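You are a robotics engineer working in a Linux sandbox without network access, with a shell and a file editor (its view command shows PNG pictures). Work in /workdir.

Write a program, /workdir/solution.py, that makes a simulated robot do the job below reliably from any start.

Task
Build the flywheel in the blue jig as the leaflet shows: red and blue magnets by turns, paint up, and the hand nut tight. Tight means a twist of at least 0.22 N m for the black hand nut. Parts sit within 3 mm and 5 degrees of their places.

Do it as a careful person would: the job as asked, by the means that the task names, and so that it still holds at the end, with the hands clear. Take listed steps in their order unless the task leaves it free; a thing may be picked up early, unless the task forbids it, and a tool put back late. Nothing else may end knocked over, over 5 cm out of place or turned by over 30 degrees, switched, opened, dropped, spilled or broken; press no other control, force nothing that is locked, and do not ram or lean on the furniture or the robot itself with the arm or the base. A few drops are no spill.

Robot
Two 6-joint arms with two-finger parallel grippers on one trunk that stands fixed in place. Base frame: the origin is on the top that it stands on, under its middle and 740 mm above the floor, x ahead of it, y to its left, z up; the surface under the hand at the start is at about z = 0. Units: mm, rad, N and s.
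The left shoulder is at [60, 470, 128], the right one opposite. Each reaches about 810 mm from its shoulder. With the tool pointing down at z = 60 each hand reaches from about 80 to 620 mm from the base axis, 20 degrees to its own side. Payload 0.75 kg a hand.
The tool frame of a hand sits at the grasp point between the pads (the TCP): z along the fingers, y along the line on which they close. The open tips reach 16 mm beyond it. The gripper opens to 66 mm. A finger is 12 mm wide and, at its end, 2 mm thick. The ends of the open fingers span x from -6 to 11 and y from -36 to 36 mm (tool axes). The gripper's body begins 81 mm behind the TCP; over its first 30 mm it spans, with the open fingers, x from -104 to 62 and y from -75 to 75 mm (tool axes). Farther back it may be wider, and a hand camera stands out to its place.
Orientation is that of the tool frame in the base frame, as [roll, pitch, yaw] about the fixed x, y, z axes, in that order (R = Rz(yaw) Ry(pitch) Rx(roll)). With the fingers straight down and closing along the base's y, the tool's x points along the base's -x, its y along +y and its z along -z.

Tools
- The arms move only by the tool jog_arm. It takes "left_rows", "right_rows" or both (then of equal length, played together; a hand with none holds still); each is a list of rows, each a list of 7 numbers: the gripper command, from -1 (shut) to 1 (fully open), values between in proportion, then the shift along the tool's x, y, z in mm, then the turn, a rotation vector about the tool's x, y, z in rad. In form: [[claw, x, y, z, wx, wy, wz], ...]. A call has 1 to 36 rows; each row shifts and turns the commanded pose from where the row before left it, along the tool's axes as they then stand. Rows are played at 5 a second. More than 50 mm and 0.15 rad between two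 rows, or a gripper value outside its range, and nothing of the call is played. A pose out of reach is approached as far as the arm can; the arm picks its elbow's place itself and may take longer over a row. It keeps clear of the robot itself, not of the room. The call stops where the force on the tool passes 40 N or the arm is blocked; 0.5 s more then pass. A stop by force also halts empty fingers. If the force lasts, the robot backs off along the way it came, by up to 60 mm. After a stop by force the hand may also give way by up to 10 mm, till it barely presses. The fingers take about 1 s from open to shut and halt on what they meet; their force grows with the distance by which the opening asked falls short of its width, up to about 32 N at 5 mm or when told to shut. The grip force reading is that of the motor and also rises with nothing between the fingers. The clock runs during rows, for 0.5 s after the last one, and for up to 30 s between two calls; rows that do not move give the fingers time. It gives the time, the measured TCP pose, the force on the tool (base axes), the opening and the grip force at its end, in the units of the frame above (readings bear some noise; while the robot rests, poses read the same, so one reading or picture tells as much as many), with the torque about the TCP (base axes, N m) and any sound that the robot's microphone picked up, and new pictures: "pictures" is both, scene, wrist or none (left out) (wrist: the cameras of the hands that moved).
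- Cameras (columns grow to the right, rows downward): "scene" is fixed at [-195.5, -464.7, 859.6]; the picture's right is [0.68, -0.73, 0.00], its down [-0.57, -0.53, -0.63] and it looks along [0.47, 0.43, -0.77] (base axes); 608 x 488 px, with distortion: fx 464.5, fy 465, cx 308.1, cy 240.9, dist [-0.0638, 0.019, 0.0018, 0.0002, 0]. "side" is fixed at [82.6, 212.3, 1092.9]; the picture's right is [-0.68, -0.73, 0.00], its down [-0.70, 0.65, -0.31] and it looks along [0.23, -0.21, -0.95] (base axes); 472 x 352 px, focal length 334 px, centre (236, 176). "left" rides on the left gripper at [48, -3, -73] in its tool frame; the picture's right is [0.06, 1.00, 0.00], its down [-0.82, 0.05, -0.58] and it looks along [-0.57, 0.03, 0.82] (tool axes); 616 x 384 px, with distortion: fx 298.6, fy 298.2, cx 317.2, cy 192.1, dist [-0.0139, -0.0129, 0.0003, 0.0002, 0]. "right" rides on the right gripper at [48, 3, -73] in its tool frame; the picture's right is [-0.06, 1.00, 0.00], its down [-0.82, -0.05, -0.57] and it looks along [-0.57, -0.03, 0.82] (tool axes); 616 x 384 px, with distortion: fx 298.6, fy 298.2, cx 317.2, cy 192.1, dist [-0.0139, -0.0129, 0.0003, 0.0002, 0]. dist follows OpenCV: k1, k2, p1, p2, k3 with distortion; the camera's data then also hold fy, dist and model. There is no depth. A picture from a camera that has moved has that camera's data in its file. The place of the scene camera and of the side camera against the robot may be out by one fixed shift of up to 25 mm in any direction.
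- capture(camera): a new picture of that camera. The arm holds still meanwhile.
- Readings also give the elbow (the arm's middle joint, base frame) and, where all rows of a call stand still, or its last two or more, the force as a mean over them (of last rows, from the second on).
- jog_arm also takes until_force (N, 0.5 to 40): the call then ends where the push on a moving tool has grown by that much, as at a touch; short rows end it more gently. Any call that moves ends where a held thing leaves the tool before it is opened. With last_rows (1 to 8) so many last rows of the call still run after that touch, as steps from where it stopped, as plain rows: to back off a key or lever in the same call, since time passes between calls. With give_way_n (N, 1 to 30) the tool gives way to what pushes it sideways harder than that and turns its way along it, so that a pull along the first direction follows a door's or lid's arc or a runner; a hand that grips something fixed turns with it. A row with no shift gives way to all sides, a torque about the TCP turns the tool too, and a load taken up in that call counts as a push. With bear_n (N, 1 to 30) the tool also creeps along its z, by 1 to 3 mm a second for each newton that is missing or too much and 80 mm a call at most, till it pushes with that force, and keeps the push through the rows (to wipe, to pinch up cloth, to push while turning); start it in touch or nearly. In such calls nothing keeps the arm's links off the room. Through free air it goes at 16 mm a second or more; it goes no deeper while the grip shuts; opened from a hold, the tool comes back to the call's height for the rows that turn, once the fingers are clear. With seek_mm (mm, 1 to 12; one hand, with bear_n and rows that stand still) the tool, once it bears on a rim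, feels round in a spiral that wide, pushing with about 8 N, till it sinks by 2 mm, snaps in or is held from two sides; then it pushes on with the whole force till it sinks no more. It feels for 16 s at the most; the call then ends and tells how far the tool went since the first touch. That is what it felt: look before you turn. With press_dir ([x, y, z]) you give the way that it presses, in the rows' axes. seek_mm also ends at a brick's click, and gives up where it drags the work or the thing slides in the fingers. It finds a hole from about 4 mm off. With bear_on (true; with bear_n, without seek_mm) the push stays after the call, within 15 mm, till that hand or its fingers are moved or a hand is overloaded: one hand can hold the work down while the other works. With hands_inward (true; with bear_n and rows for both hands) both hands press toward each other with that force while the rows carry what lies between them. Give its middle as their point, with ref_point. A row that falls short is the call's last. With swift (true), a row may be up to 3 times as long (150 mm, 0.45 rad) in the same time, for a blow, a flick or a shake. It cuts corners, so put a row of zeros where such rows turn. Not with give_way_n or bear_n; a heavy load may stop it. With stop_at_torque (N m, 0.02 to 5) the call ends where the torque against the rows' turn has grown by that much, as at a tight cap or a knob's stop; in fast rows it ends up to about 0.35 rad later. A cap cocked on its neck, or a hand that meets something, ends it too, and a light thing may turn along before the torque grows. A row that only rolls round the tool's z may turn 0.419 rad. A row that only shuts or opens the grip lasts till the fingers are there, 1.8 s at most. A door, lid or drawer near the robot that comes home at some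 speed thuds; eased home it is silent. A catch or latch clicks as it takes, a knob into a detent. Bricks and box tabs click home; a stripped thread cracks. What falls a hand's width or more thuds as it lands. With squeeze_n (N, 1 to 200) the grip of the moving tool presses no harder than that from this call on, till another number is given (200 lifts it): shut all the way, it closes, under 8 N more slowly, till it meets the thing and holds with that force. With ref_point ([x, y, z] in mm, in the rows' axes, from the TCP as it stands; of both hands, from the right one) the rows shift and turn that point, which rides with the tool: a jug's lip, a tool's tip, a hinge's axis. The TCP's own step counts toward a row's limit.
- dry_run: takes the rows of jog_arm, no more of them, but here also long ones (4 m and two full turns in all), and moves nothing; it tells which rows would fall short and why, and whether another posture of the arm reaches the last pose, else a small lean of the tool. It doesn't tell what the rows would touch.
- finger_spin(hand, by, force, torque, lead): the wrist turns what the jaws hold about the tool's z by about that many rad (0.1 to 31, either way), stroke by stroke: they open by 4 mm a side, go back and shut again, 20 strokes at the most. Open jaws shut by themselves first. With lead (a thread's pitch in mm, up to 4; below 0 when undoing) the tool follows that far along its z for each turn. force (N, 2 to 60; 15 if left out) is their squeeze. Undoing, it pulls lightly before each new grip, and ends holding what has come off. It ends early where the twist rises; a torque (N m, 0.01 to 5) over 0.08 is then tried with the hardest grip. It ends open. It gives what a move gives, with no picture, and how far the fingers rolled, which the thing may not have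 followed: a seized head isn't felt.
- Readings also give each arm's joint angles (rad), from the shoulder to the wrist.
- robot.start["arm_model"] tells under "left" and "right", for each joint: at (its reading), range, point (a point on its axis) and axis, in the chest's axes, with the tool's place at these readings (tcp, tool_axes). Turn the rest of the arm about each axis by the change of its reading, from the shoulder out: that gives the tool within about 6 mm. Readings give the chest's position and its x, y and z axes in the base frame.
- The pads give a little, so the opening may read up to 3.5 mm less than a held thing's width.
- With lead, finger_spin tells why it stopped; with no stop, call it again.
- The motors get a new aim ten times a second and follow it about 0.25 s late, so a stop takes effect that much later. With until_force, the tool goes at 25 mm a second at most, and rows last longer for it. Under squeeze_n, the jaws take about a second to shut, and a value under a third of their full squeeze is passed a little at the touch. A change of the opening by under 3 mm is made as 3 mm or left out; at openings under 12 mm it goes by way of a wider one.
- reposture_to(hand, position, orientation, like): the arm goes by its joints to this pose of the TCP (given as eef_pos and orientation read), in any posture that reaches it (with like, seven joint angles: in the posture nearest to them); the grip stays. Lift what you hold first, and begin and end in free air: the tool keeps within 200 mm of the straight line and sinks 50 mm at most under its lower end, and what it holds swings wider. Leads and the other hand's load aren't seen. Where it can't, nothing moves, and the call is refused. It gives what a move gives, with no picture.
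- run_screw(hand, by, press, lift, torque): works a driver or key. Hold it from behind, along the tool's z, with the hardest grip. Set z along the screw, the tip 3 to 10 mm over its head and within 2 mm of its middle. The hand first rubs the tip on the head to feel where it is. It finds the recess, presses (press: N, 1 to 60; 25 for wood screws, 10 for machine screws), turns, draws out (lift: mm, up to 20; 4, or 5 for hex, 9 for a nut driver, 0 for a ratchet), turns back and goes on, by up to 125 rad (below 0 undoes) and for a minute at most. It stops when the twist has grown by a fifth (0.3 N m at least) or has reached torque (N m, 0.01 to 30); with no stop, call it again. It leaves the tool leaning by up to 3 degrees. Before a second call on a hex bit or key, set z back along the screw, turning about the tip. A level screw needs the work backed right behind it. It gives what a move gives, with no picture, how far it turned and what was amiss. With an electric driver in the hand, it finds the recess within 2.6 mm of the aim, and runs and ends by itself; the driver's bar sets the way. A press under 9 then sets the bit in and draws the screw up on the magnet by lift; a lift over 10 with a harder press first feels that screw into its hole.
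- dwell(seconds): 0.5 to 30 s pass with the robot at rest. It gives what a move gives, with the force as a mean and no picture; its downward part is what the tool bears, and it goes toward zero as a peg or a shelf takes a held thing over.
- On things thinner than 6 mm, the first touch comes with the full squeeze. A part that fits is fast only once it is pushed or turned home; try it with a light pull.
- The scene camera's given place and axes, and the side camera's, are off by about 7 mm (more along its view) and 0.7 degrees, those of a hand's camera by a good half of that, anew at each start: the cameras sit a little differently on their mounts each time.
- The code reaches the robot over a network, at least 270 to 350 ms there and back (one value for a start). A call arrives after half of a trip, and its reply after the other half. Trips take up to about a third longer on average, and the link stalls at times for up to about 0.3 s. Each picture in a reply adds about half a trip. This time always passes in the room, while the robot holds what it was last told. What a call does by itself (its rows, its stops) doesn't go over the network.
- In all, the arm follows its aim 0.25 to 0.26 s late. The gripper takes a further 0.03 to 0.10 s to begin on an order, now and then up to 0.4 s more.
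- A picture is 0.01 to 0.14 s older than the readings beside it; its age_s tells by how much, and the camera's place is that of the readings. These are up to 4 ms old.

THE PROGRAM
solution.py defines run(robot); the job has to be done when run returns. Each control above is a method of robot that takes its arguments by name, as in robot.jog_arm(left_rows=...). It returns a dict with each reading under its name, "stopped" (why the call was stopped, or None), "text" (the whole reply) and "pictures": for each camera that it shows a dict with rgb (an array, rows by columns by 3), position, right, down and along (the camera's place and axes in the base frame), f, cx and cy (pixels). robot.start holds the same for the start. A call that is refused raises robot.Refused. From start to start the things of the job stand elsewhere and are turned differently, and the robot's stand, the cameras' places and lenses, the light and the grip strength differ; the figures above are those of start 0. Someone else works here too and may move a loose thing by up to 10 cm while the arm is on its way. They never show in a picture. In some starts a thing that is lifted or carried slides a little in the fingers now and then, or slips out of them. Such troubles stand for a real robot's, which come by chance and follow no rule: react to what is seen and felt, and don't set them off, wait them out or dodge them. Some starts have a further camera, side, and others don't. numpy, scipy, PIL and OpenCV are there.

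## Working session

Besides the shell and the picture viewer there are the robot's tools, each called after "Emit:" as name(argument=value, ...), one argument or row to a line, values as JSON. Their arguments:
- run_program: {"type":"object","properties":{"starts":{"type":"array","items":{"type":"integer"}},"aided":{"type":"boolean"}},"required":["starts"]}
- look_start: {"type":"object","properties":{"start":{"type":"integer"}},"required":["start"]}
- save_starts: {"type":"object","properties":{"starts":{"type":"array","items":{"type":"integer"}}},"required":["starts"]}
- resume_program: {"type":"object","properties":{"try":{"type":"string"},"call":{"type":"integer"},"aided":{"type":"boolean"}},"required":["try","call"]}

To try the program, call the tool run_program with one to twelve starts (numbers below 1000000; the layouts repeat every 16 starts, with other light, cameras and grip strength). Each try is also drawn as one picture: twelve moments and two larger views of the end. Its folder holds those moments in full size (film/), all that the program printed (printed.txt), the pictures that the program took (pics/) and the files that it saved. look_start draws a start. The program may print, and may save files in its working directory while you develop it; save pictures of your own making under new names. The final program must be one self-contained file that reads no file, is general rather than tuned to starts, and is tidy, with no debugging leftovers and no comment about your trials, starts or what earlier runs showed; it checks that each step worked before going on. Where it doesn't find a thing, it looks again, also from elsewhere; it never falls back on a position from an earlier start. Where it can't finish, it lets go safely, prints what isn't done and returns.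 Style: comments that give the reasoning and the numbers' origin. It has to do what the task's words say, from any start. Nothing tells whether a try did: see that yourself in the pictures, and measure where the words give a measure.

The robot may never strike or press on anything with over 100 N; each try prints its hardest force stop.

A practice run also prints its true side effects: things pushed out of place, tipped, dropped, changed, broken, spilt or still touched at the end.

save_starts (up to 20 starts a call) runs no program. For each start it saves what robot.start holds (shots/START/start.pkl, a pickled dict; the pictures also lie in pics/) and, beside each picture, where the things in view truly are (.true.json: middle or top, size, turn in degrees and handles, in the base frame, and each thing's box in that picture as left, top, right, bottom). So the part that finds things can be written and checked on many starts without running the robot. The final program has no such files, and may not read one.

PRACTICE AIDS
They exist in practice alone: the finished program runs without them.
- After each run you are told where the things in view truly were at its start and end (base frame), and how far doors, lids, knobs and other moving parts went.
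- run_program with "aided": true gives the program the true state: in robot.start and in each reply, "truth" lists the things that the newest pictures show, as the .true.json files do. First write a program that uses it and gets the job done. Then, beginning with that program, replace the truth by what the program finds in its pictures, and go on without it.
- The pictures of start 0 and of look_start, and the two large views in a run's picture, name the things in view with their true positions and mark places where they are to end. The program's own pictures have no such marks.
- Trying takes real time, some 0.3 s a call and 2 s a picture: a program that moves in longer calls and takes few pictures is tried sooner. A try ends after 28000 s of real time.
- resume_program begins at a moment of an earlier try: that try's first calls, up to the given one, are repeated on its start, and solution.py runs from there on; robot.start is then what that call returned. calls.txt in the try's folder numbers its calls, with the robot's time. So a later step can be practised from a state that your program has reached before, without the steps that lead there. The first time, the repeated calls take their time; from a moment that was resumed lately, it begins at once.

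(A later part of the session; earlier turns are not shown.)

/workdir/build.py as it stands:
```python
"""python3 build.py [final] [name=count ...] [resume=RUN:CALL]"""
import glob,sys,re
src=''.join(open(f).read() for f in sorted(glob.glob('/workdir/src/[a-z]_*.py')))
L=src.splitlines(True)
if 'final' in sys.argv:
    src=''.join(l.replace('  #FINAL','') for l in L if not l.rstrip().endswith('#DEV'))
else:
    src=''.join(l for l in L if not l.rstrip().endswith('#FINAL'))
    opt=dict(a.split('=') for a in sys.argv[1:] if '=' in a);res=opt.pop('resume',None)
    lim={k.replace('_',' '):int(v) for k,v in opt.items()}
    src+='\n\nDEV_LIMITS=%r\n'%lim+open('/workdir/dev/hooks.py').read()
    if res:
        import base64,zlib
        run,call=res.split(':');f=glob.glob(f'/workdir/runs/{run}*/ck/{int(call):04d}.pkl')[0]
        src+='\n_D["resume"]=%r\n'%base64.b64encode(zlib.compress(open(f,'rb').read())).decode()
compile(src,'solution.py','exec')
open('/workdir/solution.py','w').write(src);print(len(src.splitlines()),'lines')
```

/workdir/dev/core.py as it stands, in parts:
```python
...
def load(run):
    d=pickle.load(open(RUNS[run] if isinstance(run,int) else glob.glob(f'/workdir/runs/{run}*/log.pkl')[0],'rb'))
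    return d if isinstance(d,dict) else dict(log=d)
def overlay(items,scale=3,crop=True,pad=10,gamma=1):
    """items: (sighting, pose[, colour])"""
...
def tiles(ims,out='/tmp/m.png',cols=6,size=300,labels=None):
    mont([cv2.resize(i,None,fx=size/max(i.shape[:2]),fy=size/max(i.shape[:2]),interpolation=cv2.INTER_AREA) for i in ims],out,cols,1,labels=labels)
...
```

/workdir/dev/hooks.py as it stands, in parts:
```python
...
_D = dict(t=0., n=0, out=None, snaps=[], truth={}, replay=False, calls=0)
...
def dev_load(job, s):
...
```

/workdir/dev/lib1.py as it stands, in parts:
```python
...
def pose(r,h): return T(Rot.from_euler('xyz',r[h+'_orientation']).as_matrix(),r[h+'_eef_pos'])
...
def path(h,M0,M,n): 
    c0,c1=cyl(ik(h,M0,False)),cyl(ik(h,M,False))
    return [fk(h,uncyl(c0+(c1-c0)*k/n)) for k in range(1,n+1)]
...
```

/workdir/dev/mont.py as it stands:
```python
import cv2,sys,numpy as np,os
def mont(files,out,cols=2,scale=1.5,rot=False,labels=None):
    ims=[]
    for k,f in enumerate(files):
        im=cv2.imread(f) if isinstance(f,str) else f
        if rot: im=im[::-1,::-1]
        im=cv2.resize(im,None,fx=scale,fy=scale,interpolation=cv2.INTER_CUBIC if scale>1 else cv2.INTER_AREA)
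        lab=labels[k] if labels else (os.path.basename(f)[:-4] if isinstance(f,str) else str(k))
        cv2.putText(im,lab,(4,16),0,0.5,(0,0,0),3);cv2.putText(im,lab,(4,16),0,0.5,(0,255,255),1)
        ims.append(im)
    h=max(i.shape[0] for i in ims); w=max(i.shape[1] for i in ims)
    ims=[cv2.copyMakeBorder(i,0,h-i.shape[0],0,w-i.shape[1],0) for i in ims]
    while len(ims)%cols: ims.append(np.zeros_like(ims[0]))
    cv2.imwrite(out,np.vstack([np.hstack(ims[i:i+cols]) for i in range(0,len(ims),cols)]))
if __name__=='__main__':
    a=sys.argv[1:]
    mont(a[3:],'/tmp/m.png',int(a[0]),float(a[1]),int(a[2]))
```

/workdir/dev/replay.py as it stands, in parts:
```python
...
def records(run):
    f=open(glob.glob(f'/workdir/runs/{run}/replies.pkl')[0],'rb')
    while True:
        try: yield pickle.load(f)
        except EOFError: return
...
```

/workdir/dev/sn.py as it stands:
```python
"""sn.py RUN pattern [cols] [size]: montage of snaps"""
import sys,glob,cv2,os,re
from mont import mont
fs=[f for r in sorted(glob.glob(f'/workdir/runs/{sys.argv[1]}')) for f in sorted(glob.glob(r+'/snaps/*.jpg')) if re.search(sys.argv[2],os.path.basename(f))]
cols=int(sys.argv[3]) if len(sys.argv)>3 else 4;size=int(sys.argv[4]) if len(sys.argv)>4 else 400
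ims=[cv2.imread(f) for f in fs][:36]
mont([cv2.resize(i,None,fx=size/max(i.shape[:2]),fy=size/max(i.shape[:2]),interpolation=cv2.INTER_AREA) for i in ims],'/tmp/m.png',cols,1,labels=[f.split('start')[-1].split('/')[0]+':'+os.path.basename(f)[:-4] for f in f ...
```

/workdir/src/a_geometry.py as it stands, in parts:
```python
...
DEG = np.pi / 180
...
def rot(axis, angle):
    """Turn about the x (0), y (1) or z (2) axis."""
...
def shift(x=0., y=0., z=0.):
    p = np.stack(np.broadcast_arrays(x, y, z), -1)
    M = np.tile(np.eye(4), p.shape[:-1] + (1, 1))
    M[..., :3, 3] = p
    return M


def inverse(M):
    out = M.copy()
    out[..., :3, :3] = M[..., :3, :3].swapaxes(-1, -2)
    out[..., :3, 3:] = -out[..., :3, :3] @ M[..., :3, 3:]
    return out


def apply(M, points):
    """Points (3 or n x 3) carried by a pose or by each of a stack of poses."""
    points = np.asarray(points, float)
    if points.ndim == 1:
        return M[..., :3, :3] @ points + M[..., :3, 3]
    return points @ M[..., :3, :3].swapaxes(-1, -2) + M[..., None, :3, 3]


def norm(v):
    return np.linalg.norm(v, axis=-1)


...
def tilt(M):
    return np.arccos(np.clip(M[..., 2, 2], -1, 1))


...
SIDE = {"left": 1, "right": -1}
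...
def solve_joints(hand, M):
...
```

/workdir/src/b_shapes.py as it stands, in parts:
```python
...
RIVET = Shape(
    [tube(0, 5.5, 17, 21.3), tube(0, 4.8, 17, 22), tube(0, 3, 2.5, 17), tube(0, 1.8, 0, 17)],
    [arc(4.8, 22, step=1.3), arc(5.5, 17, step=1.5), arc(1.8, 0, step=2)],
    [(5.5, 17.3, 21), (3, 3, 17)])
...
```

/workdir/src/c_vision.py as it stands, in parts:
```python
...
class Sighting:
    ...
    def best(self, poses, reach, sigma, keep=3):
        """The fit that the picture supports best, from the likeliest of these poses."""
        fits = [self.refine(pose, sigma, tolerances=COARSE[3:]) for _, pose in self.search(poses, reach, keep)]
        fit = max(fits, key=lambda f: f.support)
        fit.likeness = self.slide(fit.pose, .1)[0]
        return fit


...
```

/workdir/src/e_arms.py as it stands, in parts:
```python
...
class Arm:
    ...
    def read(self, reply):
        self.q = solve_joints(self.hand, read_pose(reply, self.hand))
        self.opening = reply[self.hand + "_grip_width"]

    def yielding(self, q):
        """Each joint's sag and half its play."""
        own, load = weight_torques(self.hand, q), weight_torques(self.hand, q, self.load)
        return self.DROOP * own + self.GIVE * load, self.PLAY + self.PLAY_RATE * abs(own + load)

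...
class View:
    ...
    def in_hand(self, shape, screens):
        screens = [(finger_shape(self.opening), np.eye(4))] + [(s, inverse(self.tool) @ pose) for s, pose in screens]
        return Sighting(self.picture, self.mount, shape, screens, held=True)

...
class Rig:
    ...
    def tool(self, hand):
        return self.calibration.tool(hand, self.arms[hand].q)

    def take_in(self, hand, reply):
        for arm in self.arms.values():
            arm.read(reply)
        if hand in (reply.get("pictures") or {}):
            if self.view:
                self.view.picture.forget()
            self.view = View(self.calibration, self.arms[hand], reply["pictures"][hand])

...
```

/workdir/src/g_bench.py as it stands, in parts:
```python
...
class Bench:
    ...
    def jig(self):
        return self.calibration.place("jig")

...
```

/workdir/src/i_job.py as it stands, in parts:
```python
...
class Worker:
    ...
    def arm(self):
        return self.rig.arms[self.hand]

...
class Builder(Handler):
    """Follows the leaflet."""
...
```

View /tmp/m.png

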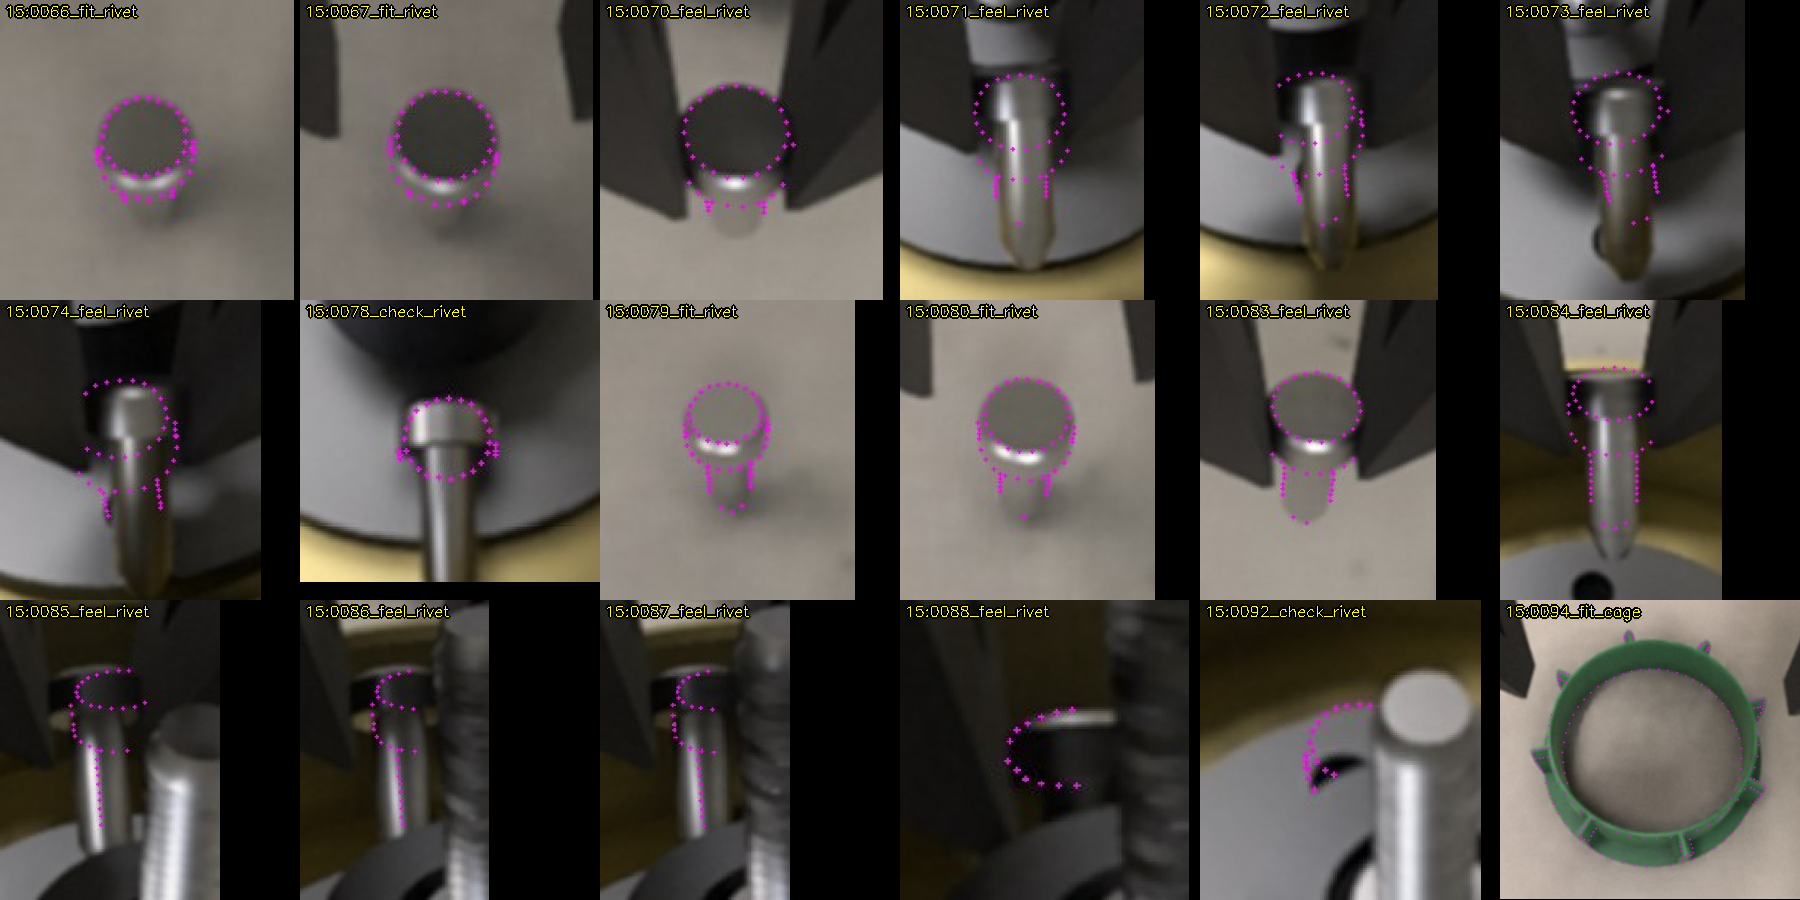

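```bash
cd /workdir/dev; python3 sn.py 013_start8 '00(6[3-9]|7[0-9]|8[0-9])_(feel|check)' 5 330; cp /tmp/m.png /tmp/m1.png;  python3 sn.py 013_start10 '00(4[5-9]|5[0-9])_(fit_hub|feel|check)' 4 400; grep -h " ~ " ../runs/013_start15/out.txt | awk '$1>=67 && $1<=90' | cut -c1-200
```

```text
10
7
67 243 ~     move 9 miss [0.5 0.1 0.8|-0.3 -0.3 0.1] dq [ 2.7 -1.2 -1.4 -7.4 -0.   4.5] way [ 1.  1.  1. -1. -1. -1.] w 21.5
68 245 ~     move 5 miss [0.0 0.9 0.6|0.0 0.1 0.2] dq [ 1.6  0.7 -3.6  0.7  4.  -2.5] way [-1.  1.  1.  1. -1. -1.] w 21.5
69 246 ~       truth steel rivet [446.0, -294.0, 11.0] yaw 26.0 tilt 2
70 248 ~       truth steel rivet [445.0, -295.0, 37.0] yaw 25.0 tilt 2
70 248 ~     move 6 miss [-0.8 -0.9 -1.6|-0.1 0.1 -0.4] dq [-0.8  0.4  5.2 -1.2 -3.4  7.2] way [ 0. -1. -1.  0.  1.  1.] w 9.5
70 248 ~     searched 0.70 vs 0.75
71 254 ~       truth steel rivet [269.0, 26.0, 71.0] yaw 67.0 tilt 54
71 254 ~     move 22 miss [-0.1 -0.7 0.7|0.0 0.1 0.1] dq [-1.1 -2.8  3.   1.8  0.8 -3.3] way [ 1.  1. -1.  1.  1. -1.] w 9.5
71 254 ~     searched 0.42 vs 0.25
72 256 ~       truth steel rivet [270.0, 26.0, 58.0] yaw 66.0 tilt 54
72 256 ~     move 5 miss [0.6 0.3 1.0|0.2 -0.1 -0.0] dq [-0.8 -2.2  0.6  0.  -2.4 -0.3] way [ 1.   1.   1.  -0.9 -1.  -0.7] w 9.5
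72 256 ~     searched 0.50 vs 0.33
73 259 ~       truth steel rivet [272.0, 30.0, 58.0] yaw 74.0 tilt 43
73 259 ~     move 8 miss [0.9 0.2 0.0|-0.0 -0.0 0.0] dq [-0.9  2.9 -5.5 -1.1  3.2 -0.2] way [-1. -1.  1.  1. -1. -1.] w 9.5
73 259 ~     searched 0.37 vs 0.24
74 262 ~       truth steel rivet [271.0, 29.0, 50.0] yaw 73.0 tilt 43
74 262 ~     move 6 miss [0.1 -0.6 0.2|0.1 -0.0 -0.3] dq [-0.4 -3.9  6.4 -0.4 -4.7  4. ] way [ 0.  1.  1.  1. -1. -1.] w 9.5
74 262 ~     searched 0.31 vs 0.27
75 264 ~       truth steel rivet [271.0, 31.0, 47.0] yaw 72.0 tilt 50
75 264 ~     move 5 miss [0.3 1.7 5.4|0.7 -0.2 -0.2] dq [-0.1 -8.9 -1.1  3.5 -3.7  2.5] way [ 0.  1.  1.  1. -1. -1.] w 9.5
76 265 ~       truth steel rivet [270.0, 27.0, 42.0] yaw 9.0 tilt 79
77 268 ~     move 7 miss [-0.6 -1.0 -1.2|-0.3 0.1 -0.3] dq [ 0.9 -1.3  5.7 -2.3 -0.7  7. ] way [ 0. -1. -1. -1.  1.  1.] w 15.5
78 270 ~     move 6 miss [0.6 0.1 0.6|0.2 0.1 0.3] dq [-1.9 -0.2 -1.5  2.5  0.2 -7.6] way [ 1.  1. -1. -1.  1.  1.] w 65.8
79 274 ~     move 14 miss [-2.0 0.3 -1.7|0.2 -0.1 0.0] dq [  2.4  -2.9  11.    3.  -10.7   0. ] way [-1.  1. -1. -1. -1.  1.] w 65.8
80 276 ~     move 5 miss [0.8 -0.2 -0.1|0.0 0.1 0.2] dq [-2.2  2.1 -2.8  1.7  1.6 -6.2] way [ 1.  1.  1. -1. -1.  1.] w 21.5
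81 278 ~     move 4 miss [0.9 0.2 0.6|0.1 0.1 0.3] dq [ -2.6   1.3  -4.4   5.2   3.2 -10.4] way [ 1.  1.  1. -1. -1.  1.] w 21.5
82 280 ~       truth steel rivet [397.0, -245.0, 11.0] yaw 127.0 tilt 2
83 283 ~       truth steel rivet [395.0, -246.0, 37.0] yaw 127.0 tilt 2
83 283 ~     move 6 miss [-1.3 -1.4 -1.6|-0.3 0.4 -0.3] dq [-0.5  1.6  3.1 -1.8  3.1  5.2] way [ 0. -1. -1.  1.  1. -1.] w 9.5
83 283 ~     searched 0.85 vs 0.85
84 289 ~       truth steel rivet [270.0, 83.0, 83.0] yaw -173.0 tilt 47
84 289 ~     move 24 miss [0.4 2.0 12.0|1.1 -0.3 0.1] dq [  0.  -11.1 -17.3   2.1   8.3  -0.2] way [ 1. -1.  1.  1. -1. -1.] w 9.5
84 289 ~     searched 0.47 vs 0.22
85 292 ~       truth flywheel hub [270.0, 59.0, 46.0] yaw -90.0 tilt 0
85 292 ~       truth steel rivet [265.0, 84.0, 59.0] yaw -171.0 tilt 55
85 292 ~     move 10 miss [-3.8 3.1 -1.2|0.4 -0.0 0.2] dq [  7.5   1.6   2.9   3.7 -11.9   0.5] way [-1.  1.  1.  1. -1. -1.] w 9.5
85 292 ~     searched 0.61 vs 0.36
86 295 ~       truth steel rivet [264.0, 82.0, 59.0] yaw -168.0 tilt 42
86 295 ~     move 9 miss [-2.7 2.5 1.4|0.1 0.0 0.5] dq [ 5.3  3.  -9.6 -0.5  6.6  0.3] way [-1. -1.  1.  1. -1. -1.] w 9.5
87 297 ~       truth steel rivet [264.0, 82.0, 60.0] yaw -168.0 tilt 41
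87 297 ~     move 4 miss [-3.0 2.2 1.5|0.1 0.1 0.1] dq [ 6.5  0.2 -5.1 -2.3  2.1  7.3] way [-1. -1.  1. -1. -1.  1.] w 9.5
88 299 ~       truth steel rivet [265.0, 81.0, 49.0] yaw -167.0 tilt 36
88 299 ~       truth steel rivet [269.0, 24.0, 42.0] yaw 6.0 tilt 81
88 299 ~     move 6 miss [-1.7 0.7 -0.1|0.1 -0.3 0.4] dq [ 3.6 -0.8  2.2  0.6 -3.6 -7.2] way [-1.  1.  1.  1. -1. -1.] w 9.5
88 299 ~     searched 0.66 vs 0.37
89 303 ~       truth steel rivet [265.0, 82.0, 48.0] yaw -166.0 tilt 39
89 303 ~     move 11 miss [-5.1 1.4 0.0|0.2 0.2 0.3] dq [ 7.8 -3.7  8.1  5.7 -5.8 -2.2] way [ 1.  1. -1. -1.  1.  1.] w 9.5
90 304 ~       truth steel rivet [231.0, 73.0, 38.0] yaw 38.0 tilt 80
```

View /tmp/m1.png

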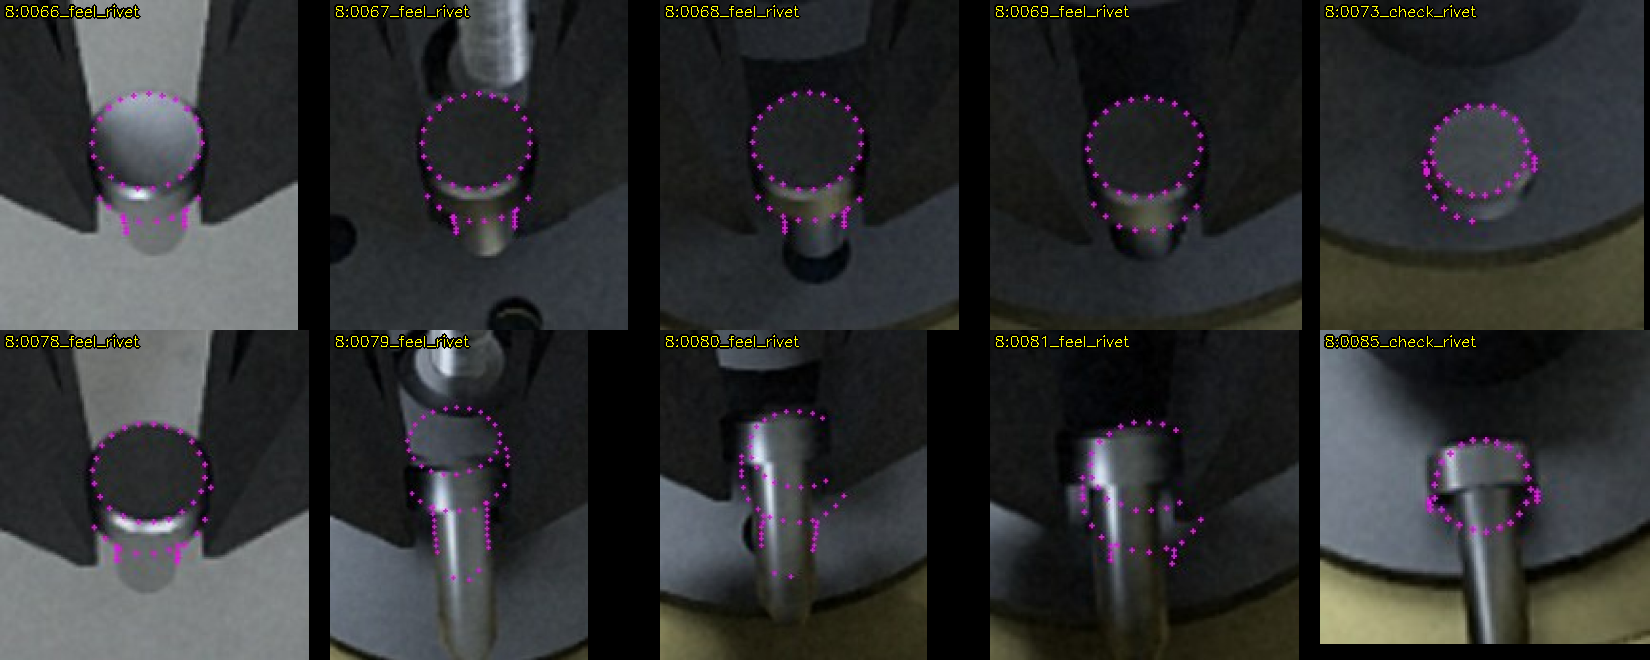

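View /tmp/m.png

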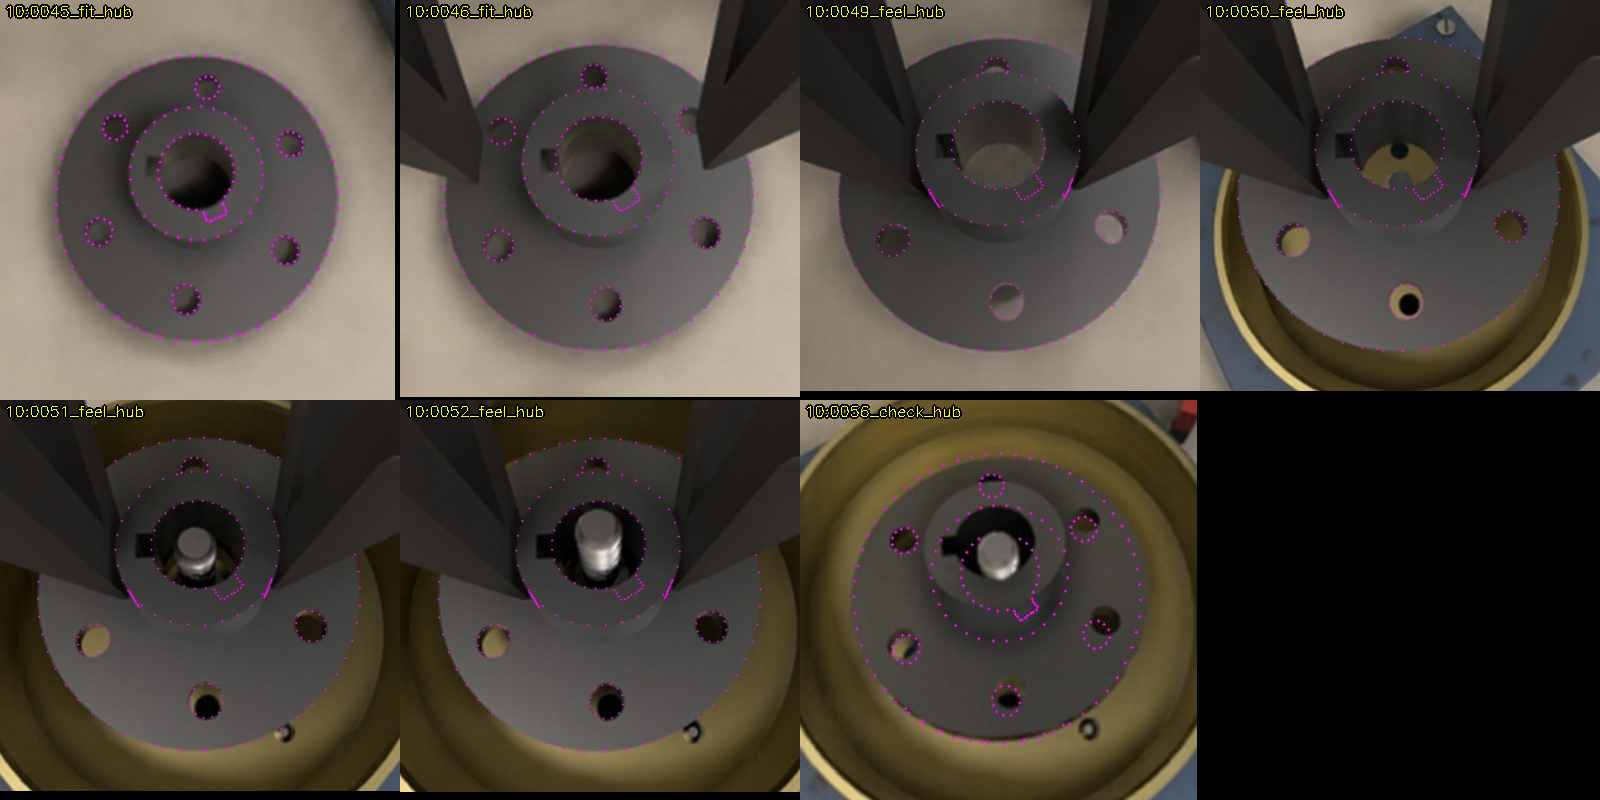

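```bash
cd /workdir/dev; cat > ck.py <<'EOF'
"""job_at(run, call): job from the newest checkpoint <= call, with the readings and the view of that call"""
from core import *
from replay import records
import os
_log,_snap=log,snap
exec(open('/workdir/dev/hooks.py').read());_D['replay']=True
_R={}
def recs(run):
    if run not in _R: _R.clear();_R[run]=list(records(run))
    return _R[run]
class Fake: pass
def job_at(run,call,ck=None):
    R=recs(run);rb=Fake();rb.start=R[0][2];job=Builder(rb)
    cks=[int(os.path.basename(f)[:4]) for f in glob.glob(f'/workdir/runs/{run}/ck/*.pkl')]
    ck=ck or max([c for c in cks if c<=call] or [min(cks)])
    dev_load(job,pickle.load(open(glob.glob(f'/workdir/runs/{run}/ck/%04d.pkl'%ck)[0],'rb')))
    r=R[call][2];h=next((h for h in SIDE if h+'_rows' in R[call][1]),job.hand);job.hand=h;job.rig.take_in(h,r);job.reply=r;_D['calls']=call
    return job
def pictured(run,a=0,b=10**9): return [i for i,r in enumerate(recs(run)) if a<=i<=b and i and r[2].get('pictures')]
EOF
cat > t.py <<'EOF'
from ck import *
ims=[];L=[]
for run,calls in(('013_start8',(66,67,68,78,79,80)),('013_start15',(70,71,72,83,84,85))):
  for c in calls:
    job=job_at(run,c);v=job.rig.view;s=v.in_hand(RIVET,[]);head=np.array([0,0,19.5])
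    P=[shift(4,0,z)@rot(1,np.pi+a*DEG)@shift(*-head) for a in range(-20,90,6) for z in(10,13)]
    f=s.best(P,5,np.array([1,.3,1,3*DEG,5*DEG,3*DEG]),keep=5);ax=-f.pose[:3,2]
    print(run,c,'%.2f %.2f'%(f.likeness,f.support),'head',apply(f.pose,head).round(1),'swing %.0f side %.0f'%(np.arctan2(ax[0],ax[2])/DEG,np.arcsin(ax[1])/DEG),v.opening,job.reply['right_gripper_force'])
    ims.append(overlay([(s,f.pose,(255,0,255))],5,pad=22,gamma=.6));L.append(str(c))
tiles(ims,cols=6,size=300,labels=L)
EOF
export OMP_NUM_THREADS=1; python3 t.py
```

```text
013_start8 66 0.67 0.77 head [ 3.5  0.  10.7] swing -3 side -2 9.6 21.2
013_start8 67 0.61 0.70 head [ 1.7  0.1 11.3] swing -23 side 1 9.6 21.3
013_start8 68 0.69 0.70 head [ 2.8  0.1 11.7] swing -5 side 1 9.6 21.1
013_start8 78 0.73 0.79 head [4.3 0.  9.2] swing -2 side 1 9.6 21.4
013_start8 79 0.66 0.58 head [ 3.1  0.5 12.4] swing 60 side -4 9.6 20.7
013_start8 80 0.67 0.52 head [0.2 0.6 8.3] swing 57 side 0 9.6 20.9
013_start15 70 0.63 0.71 head [ 3.8 -0.1  9.7] swing -4 side -1 9.5 28.9
013_start15 71 0.68 0.67 head [ 3.1 -0.1 13.4] swing 62 side -0 9.5 29.2
013_start15 72 0.65 0.51 head [ 0.9 -0.5  6.9] swing 62 side 3 9.5 28.9
013_start15 83 0.79 0.85 head [ 2.8 -0.2 11.4] swing 8 side 2 9.5 28.7
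013_start15 84 0.77 0.60 head [ 2.1 -0.4 14.2] swing 62 side 2 9.5 28.9
013_start15 85 0.76 0.74 head [ 0.6 -3.2 11.4] swing 60 side -0 9.5 29.1
```

View /tmp/m.png

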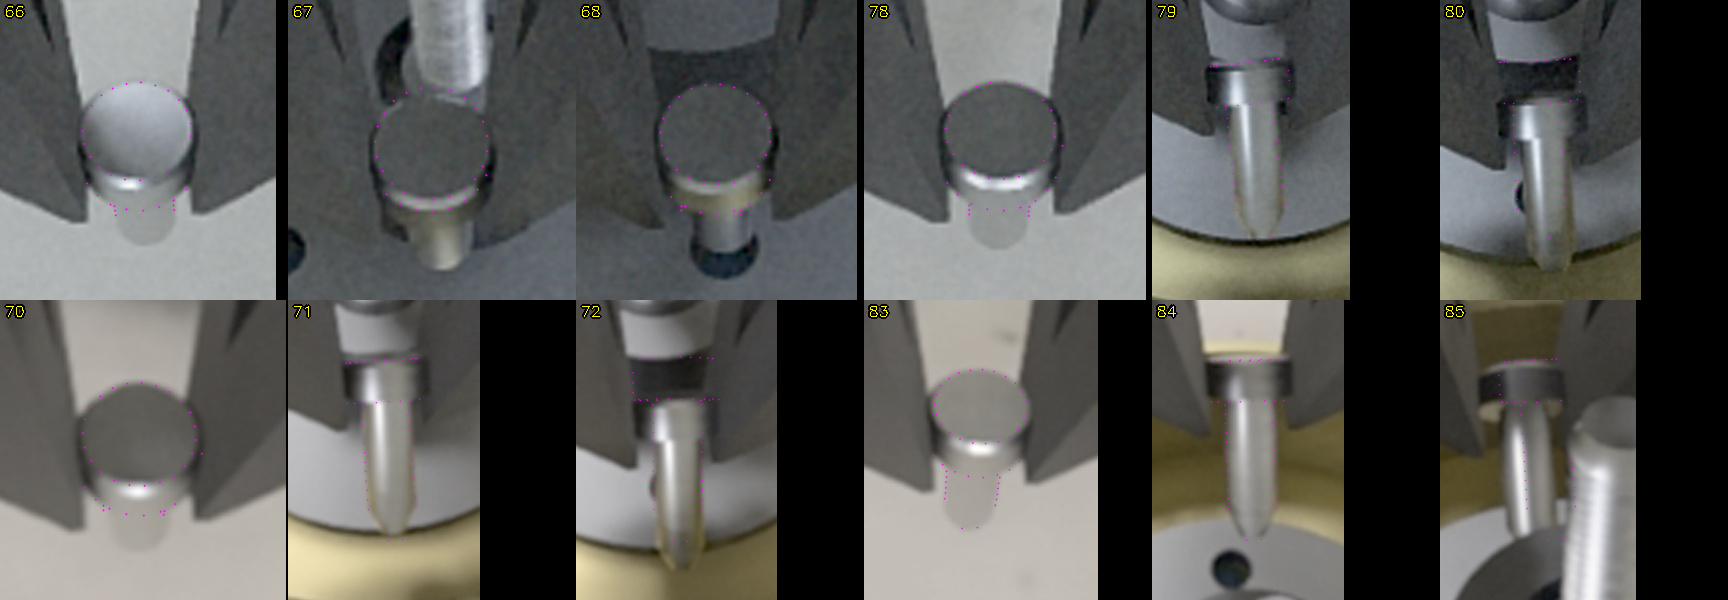

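```bash
cd /workdir/dev; cat > t.py <<'EOF'
from ck import *
for run,c in(('013_start8',67),('013_start8',79),('013_start15',71),('013_start15',84)):
    job=job_at(run,c-1);R=recs(run);rows=np.array(R[c][1]['right_rows']);P=job.arm.sent.copy();out=[]
    for r in rows:
        D=shift(*r[1:4]);D[:3,:3]=Rotation.from_rotvec(r[4:]).as_matrix();P=P@D
        q=solve_joints('right',P);q=q+job.arm.yielding(q)[0];T=job.rig.calibration.tool('right',q)
        tip=apply(inverse(job.bench.jig())@T@job.held.pose,(0,0,0));out.append('(%.0f %.0f|%.0f)'%(norm(tip[:2]),np.arctan2(tip[1],tip[0])/DEG,tip[2]))
    print(run,c,'yaw',(np.arctan2(T[1,0],T[0,0])/DEG).round(),'lean',(180-tilt(T)/DEG).round(),*out[-13:]);print(R[c][2]['text'][:300].replace('\n',' '),R[c][2]['right_contact_force'],R[c][2]['time_s']-R[c-1][2]['time_s'],len(rows))
EOF
python3 t.py; grep " ~ " ../runs/013_start8/out.txt | awk '$1>=66 && $1<=70 || $1>=78 && $1<=83' | cut -c1-170
```

```text
013_start8 67 yaw 91.0 lean 3.0 (252 -120|78) (222 -121|78) (191 -121|77) (159 -122|77) (127 -123|77) (95 -125|76) (63 -128|76) (34 -137|74) (12 134|75) (25 87|73) (26 86|71) (27 86|63) (27 86|63)
time_s: 238.0 left_eef_pos: [300.0, 467.8, 200.9] left_orientation: [-3.135, -0.016, 3.119] left_contact_force: [4.2, -0.8, 1.0] left_moment: [0.08, -0.07, -0.01] left_grip_width: 65.5 left_gripper_force: 0.1 left_joint angles: [0.005, -0.379, 0.0, 2.044, 0.005, 1.494, -0.019] left_elbow: [4.0, 470. [4.4, 10.0, 3.5] 7.300000000000011 31
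013_start8 79 yaw -89.0 lean 2.0 (319 -103|52) (289 -104|53) (259 -103|53) (228 -102|52) (197 -100|52) (166 -99|52) (135 -98|51) (104 -96|52) (73 -94|51) (49 -92|51) (34 -91|51) (27 -90|50) (27 -90|50)
time_s: 269.3 left_eef_pos: [299.1, 467.9, 201.6] left_orientation: [-3.135, -0.014, 3.121] left_contact_force: [1.4, -0.2, 0.1] left_moment: [0.02, 0.0, -0.02] left_grip_width: 65.5 left_gripper_force: 0.1 left_joint angles: [0.003, -0.382, 0.0, 2.046, 0.007, 1.494, -0.019] left_elbow: [3.0, 470.1, [-7.7, -15.4, -1.9] 5.699999999999989 23
013_start15 71 yaw -89.0 lean 3.0 (317 -93|51) (289 -96|52) (261 -99|53) (230 -98|53) (199 -97|52) (167 -96|52) (136 -95|52) (104 -95|51) (74 -94|50) (48 -93|51) (34 -93|50) (27 -95|49) (27 -95|49)
time_s: 254.0 left_eef_pos: [305.5, 470.2, 199.3] left_orientation: [3.129, 0.05, -3.103] left_contact_force: [3.4, 0.1, -0.8] left_moment: [-0.03, -0.11, 0.01] left_grip_width: 66.0 left_gripper_force: 0.1 left_joint angles: [0.012, -0.403, 0.0, 2.07, -0.016, 1.426, 0.052] left_elbow: [-3.0, 470.9, [-7.4, -17.8, -3.2] 5.5 22
013_start15 84 yaw -89.0 lean 10.0 (245 -98|79) (215 -100|79) (184 -100|78) (152 -100|77) (121 -99|77) (89 -99|76) (58 -99|76) (27 -102|75) (8 104|75) (27 94|72) (28 93|72) (28 93|64) (28 93|64)
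time_s: 288.6 left_eef_pos: [304.6, 470.4, 199.7] left_orientation: [3.128, 0.052, -3.102] left_contact_force: [1.0, 0.5, -0.5] left_moment: [-0.03, -0.04, -0.03] left_grip_width: 66.0 left_gripper_force: 0.1 left_joint angles: [0.01, -0.407, 0.0, 2.072, -0.016, 1.428, 0.052] left_elbow: [-4.1, 471. [3.8, 10.8, 3.4] 6.0 24
66 231 ~       truth steel rivet [143.0, -285.0, 38.0] yaw -100.0 tilt 3
66 231 ~     move 6 miss [-2.0 -2.0 -1.1|-0.3 0.2 0.4] dq [ 3.8 -2.3  6.3  1.8  2.2 -4.3] way [ 0. -1. -1.  1.  1. -1.] w 9.6
66 231 ~     searched 0.83 vs 0.83
67 238 ~       truth steel rivet [322.0, 38.0, 79.0] yaw 110.0 tilt 2
67 238 ~     move 31 miss [2.2 0.8 12.7|1.1 -0.7 -0.2] dq [ -1.9 -17.4  -8.9  -2.6   3.7   0.6] way [-1. -1.  1. -1. -1.  1.] w 9.6
67 238 ~     searched 0.68 vs 0.68
68 240 ~       truth steel rivet [320.0, 36.0, 50.0] yaw 110.0 tilt 0
68 240 ~     move 6 miss [0.0 -0.1 -3.4|-0.0 0.2 -0.2] dq [-1.3  3.6  4.4  3.2 -5.4  2.4] way [ 1.   1.   1.   0.8 -1.   1. ] w 9.6
69 243 ~       truth steel rivet [320.0, 36.0, 41.0] yaw 109.0 tilt 3
69 243 ~     move 6 miss [-0.2 -0.7 -2.8|-0.5 0.1 0.1] dq [ 0.4  6.1 -2.2 -1.5  4.2 -1.2] way [ 1.   1.   1.  -1.  -1.  -0.1] w 9.6
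70 244 ~       truth steel rivet [320.0, 37.0, 36.0] yaw 110.0 tilt 3
70 244 ~     move 4 miss [0.0 -0.4 -0.4|-0.1 0.1 0.2] dq [-0.8  0.1  1.   1.4  0.8 -3.8] way [ 1.  1.  1. -1. -1.  1.] w 9.6
78 264 ~       truth steel rivet [349.0, -453.0, 37.0] yaw 164.0 tilt 1
78 264 ~     move 6 miss [-2.2 -1.5 -1.7|-0.2 0.5 -0.3] dq [-2.9  2.2  4.1 -2.6  2.9  3.5] way [ 0. -1. -1. -1.  1.  1.] w 9.6
78 264 ~     searched 0.80 vs 0.80
79 269 ~       truth steel rivet [319.0, -24.0, 71.0] yaw -146.0 tilt 56
79 269 ~     move 23 miss [-1.9 -0.3 0.3|-0.1 -0.3 0.3] dq [ 4.7 -5.9  9.7 -4.9 -4.2  0.3] way [ 1.  1. -1. -1.  1. -1.] w 9.6
79 269 ~     searched 0.41 vs 0.21
80 272 ~       truth steel rivet [322.0, -24.0, 59.0] yaw -146.0 tilt 56
80 272 ~     move 5 miss [0.5 0.5 1.2|0.1 0.2 -0.1] dq [-2.   1.9 -7.6  4.6  5.5 -1.7] way [-1.   1.   1.   0.9 -1.  -0.2] w 9.6
80 272 ~     searched 0.34 vs 0.26
81 274 ~       truth steel rivet [321.0, -24.0, 49.0] yaw -146.0 tilt 56
81 274 ~     move 6 miss [-0.2 0.3 0.6|0.4 0.2 -0.1] dq [-1.9 -2.7  2.5  6.9 -3.7 -0.5] way [ 1.  1.  1. -1. -1.  1.] w 9.6
81 274 ~     searched 0.36 vs 0.29
82 276 ~       truth steel rivet [321.0, -23.0, 44.0] yaw -149.0 tilt 58
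82 276 ~     move 5 miss [0.2 1.1 3.0|0.4 0.2 -0.2] dq [-1.7 -2.7 -5.5  6.4  3.1  0.2] way [ 1.  1.  1. -1. -1.  1.] w 9.6
83 278 ~       truth steel rivet [321.0, -26.0, 42.0] yaw -164.0 tilt 79
```

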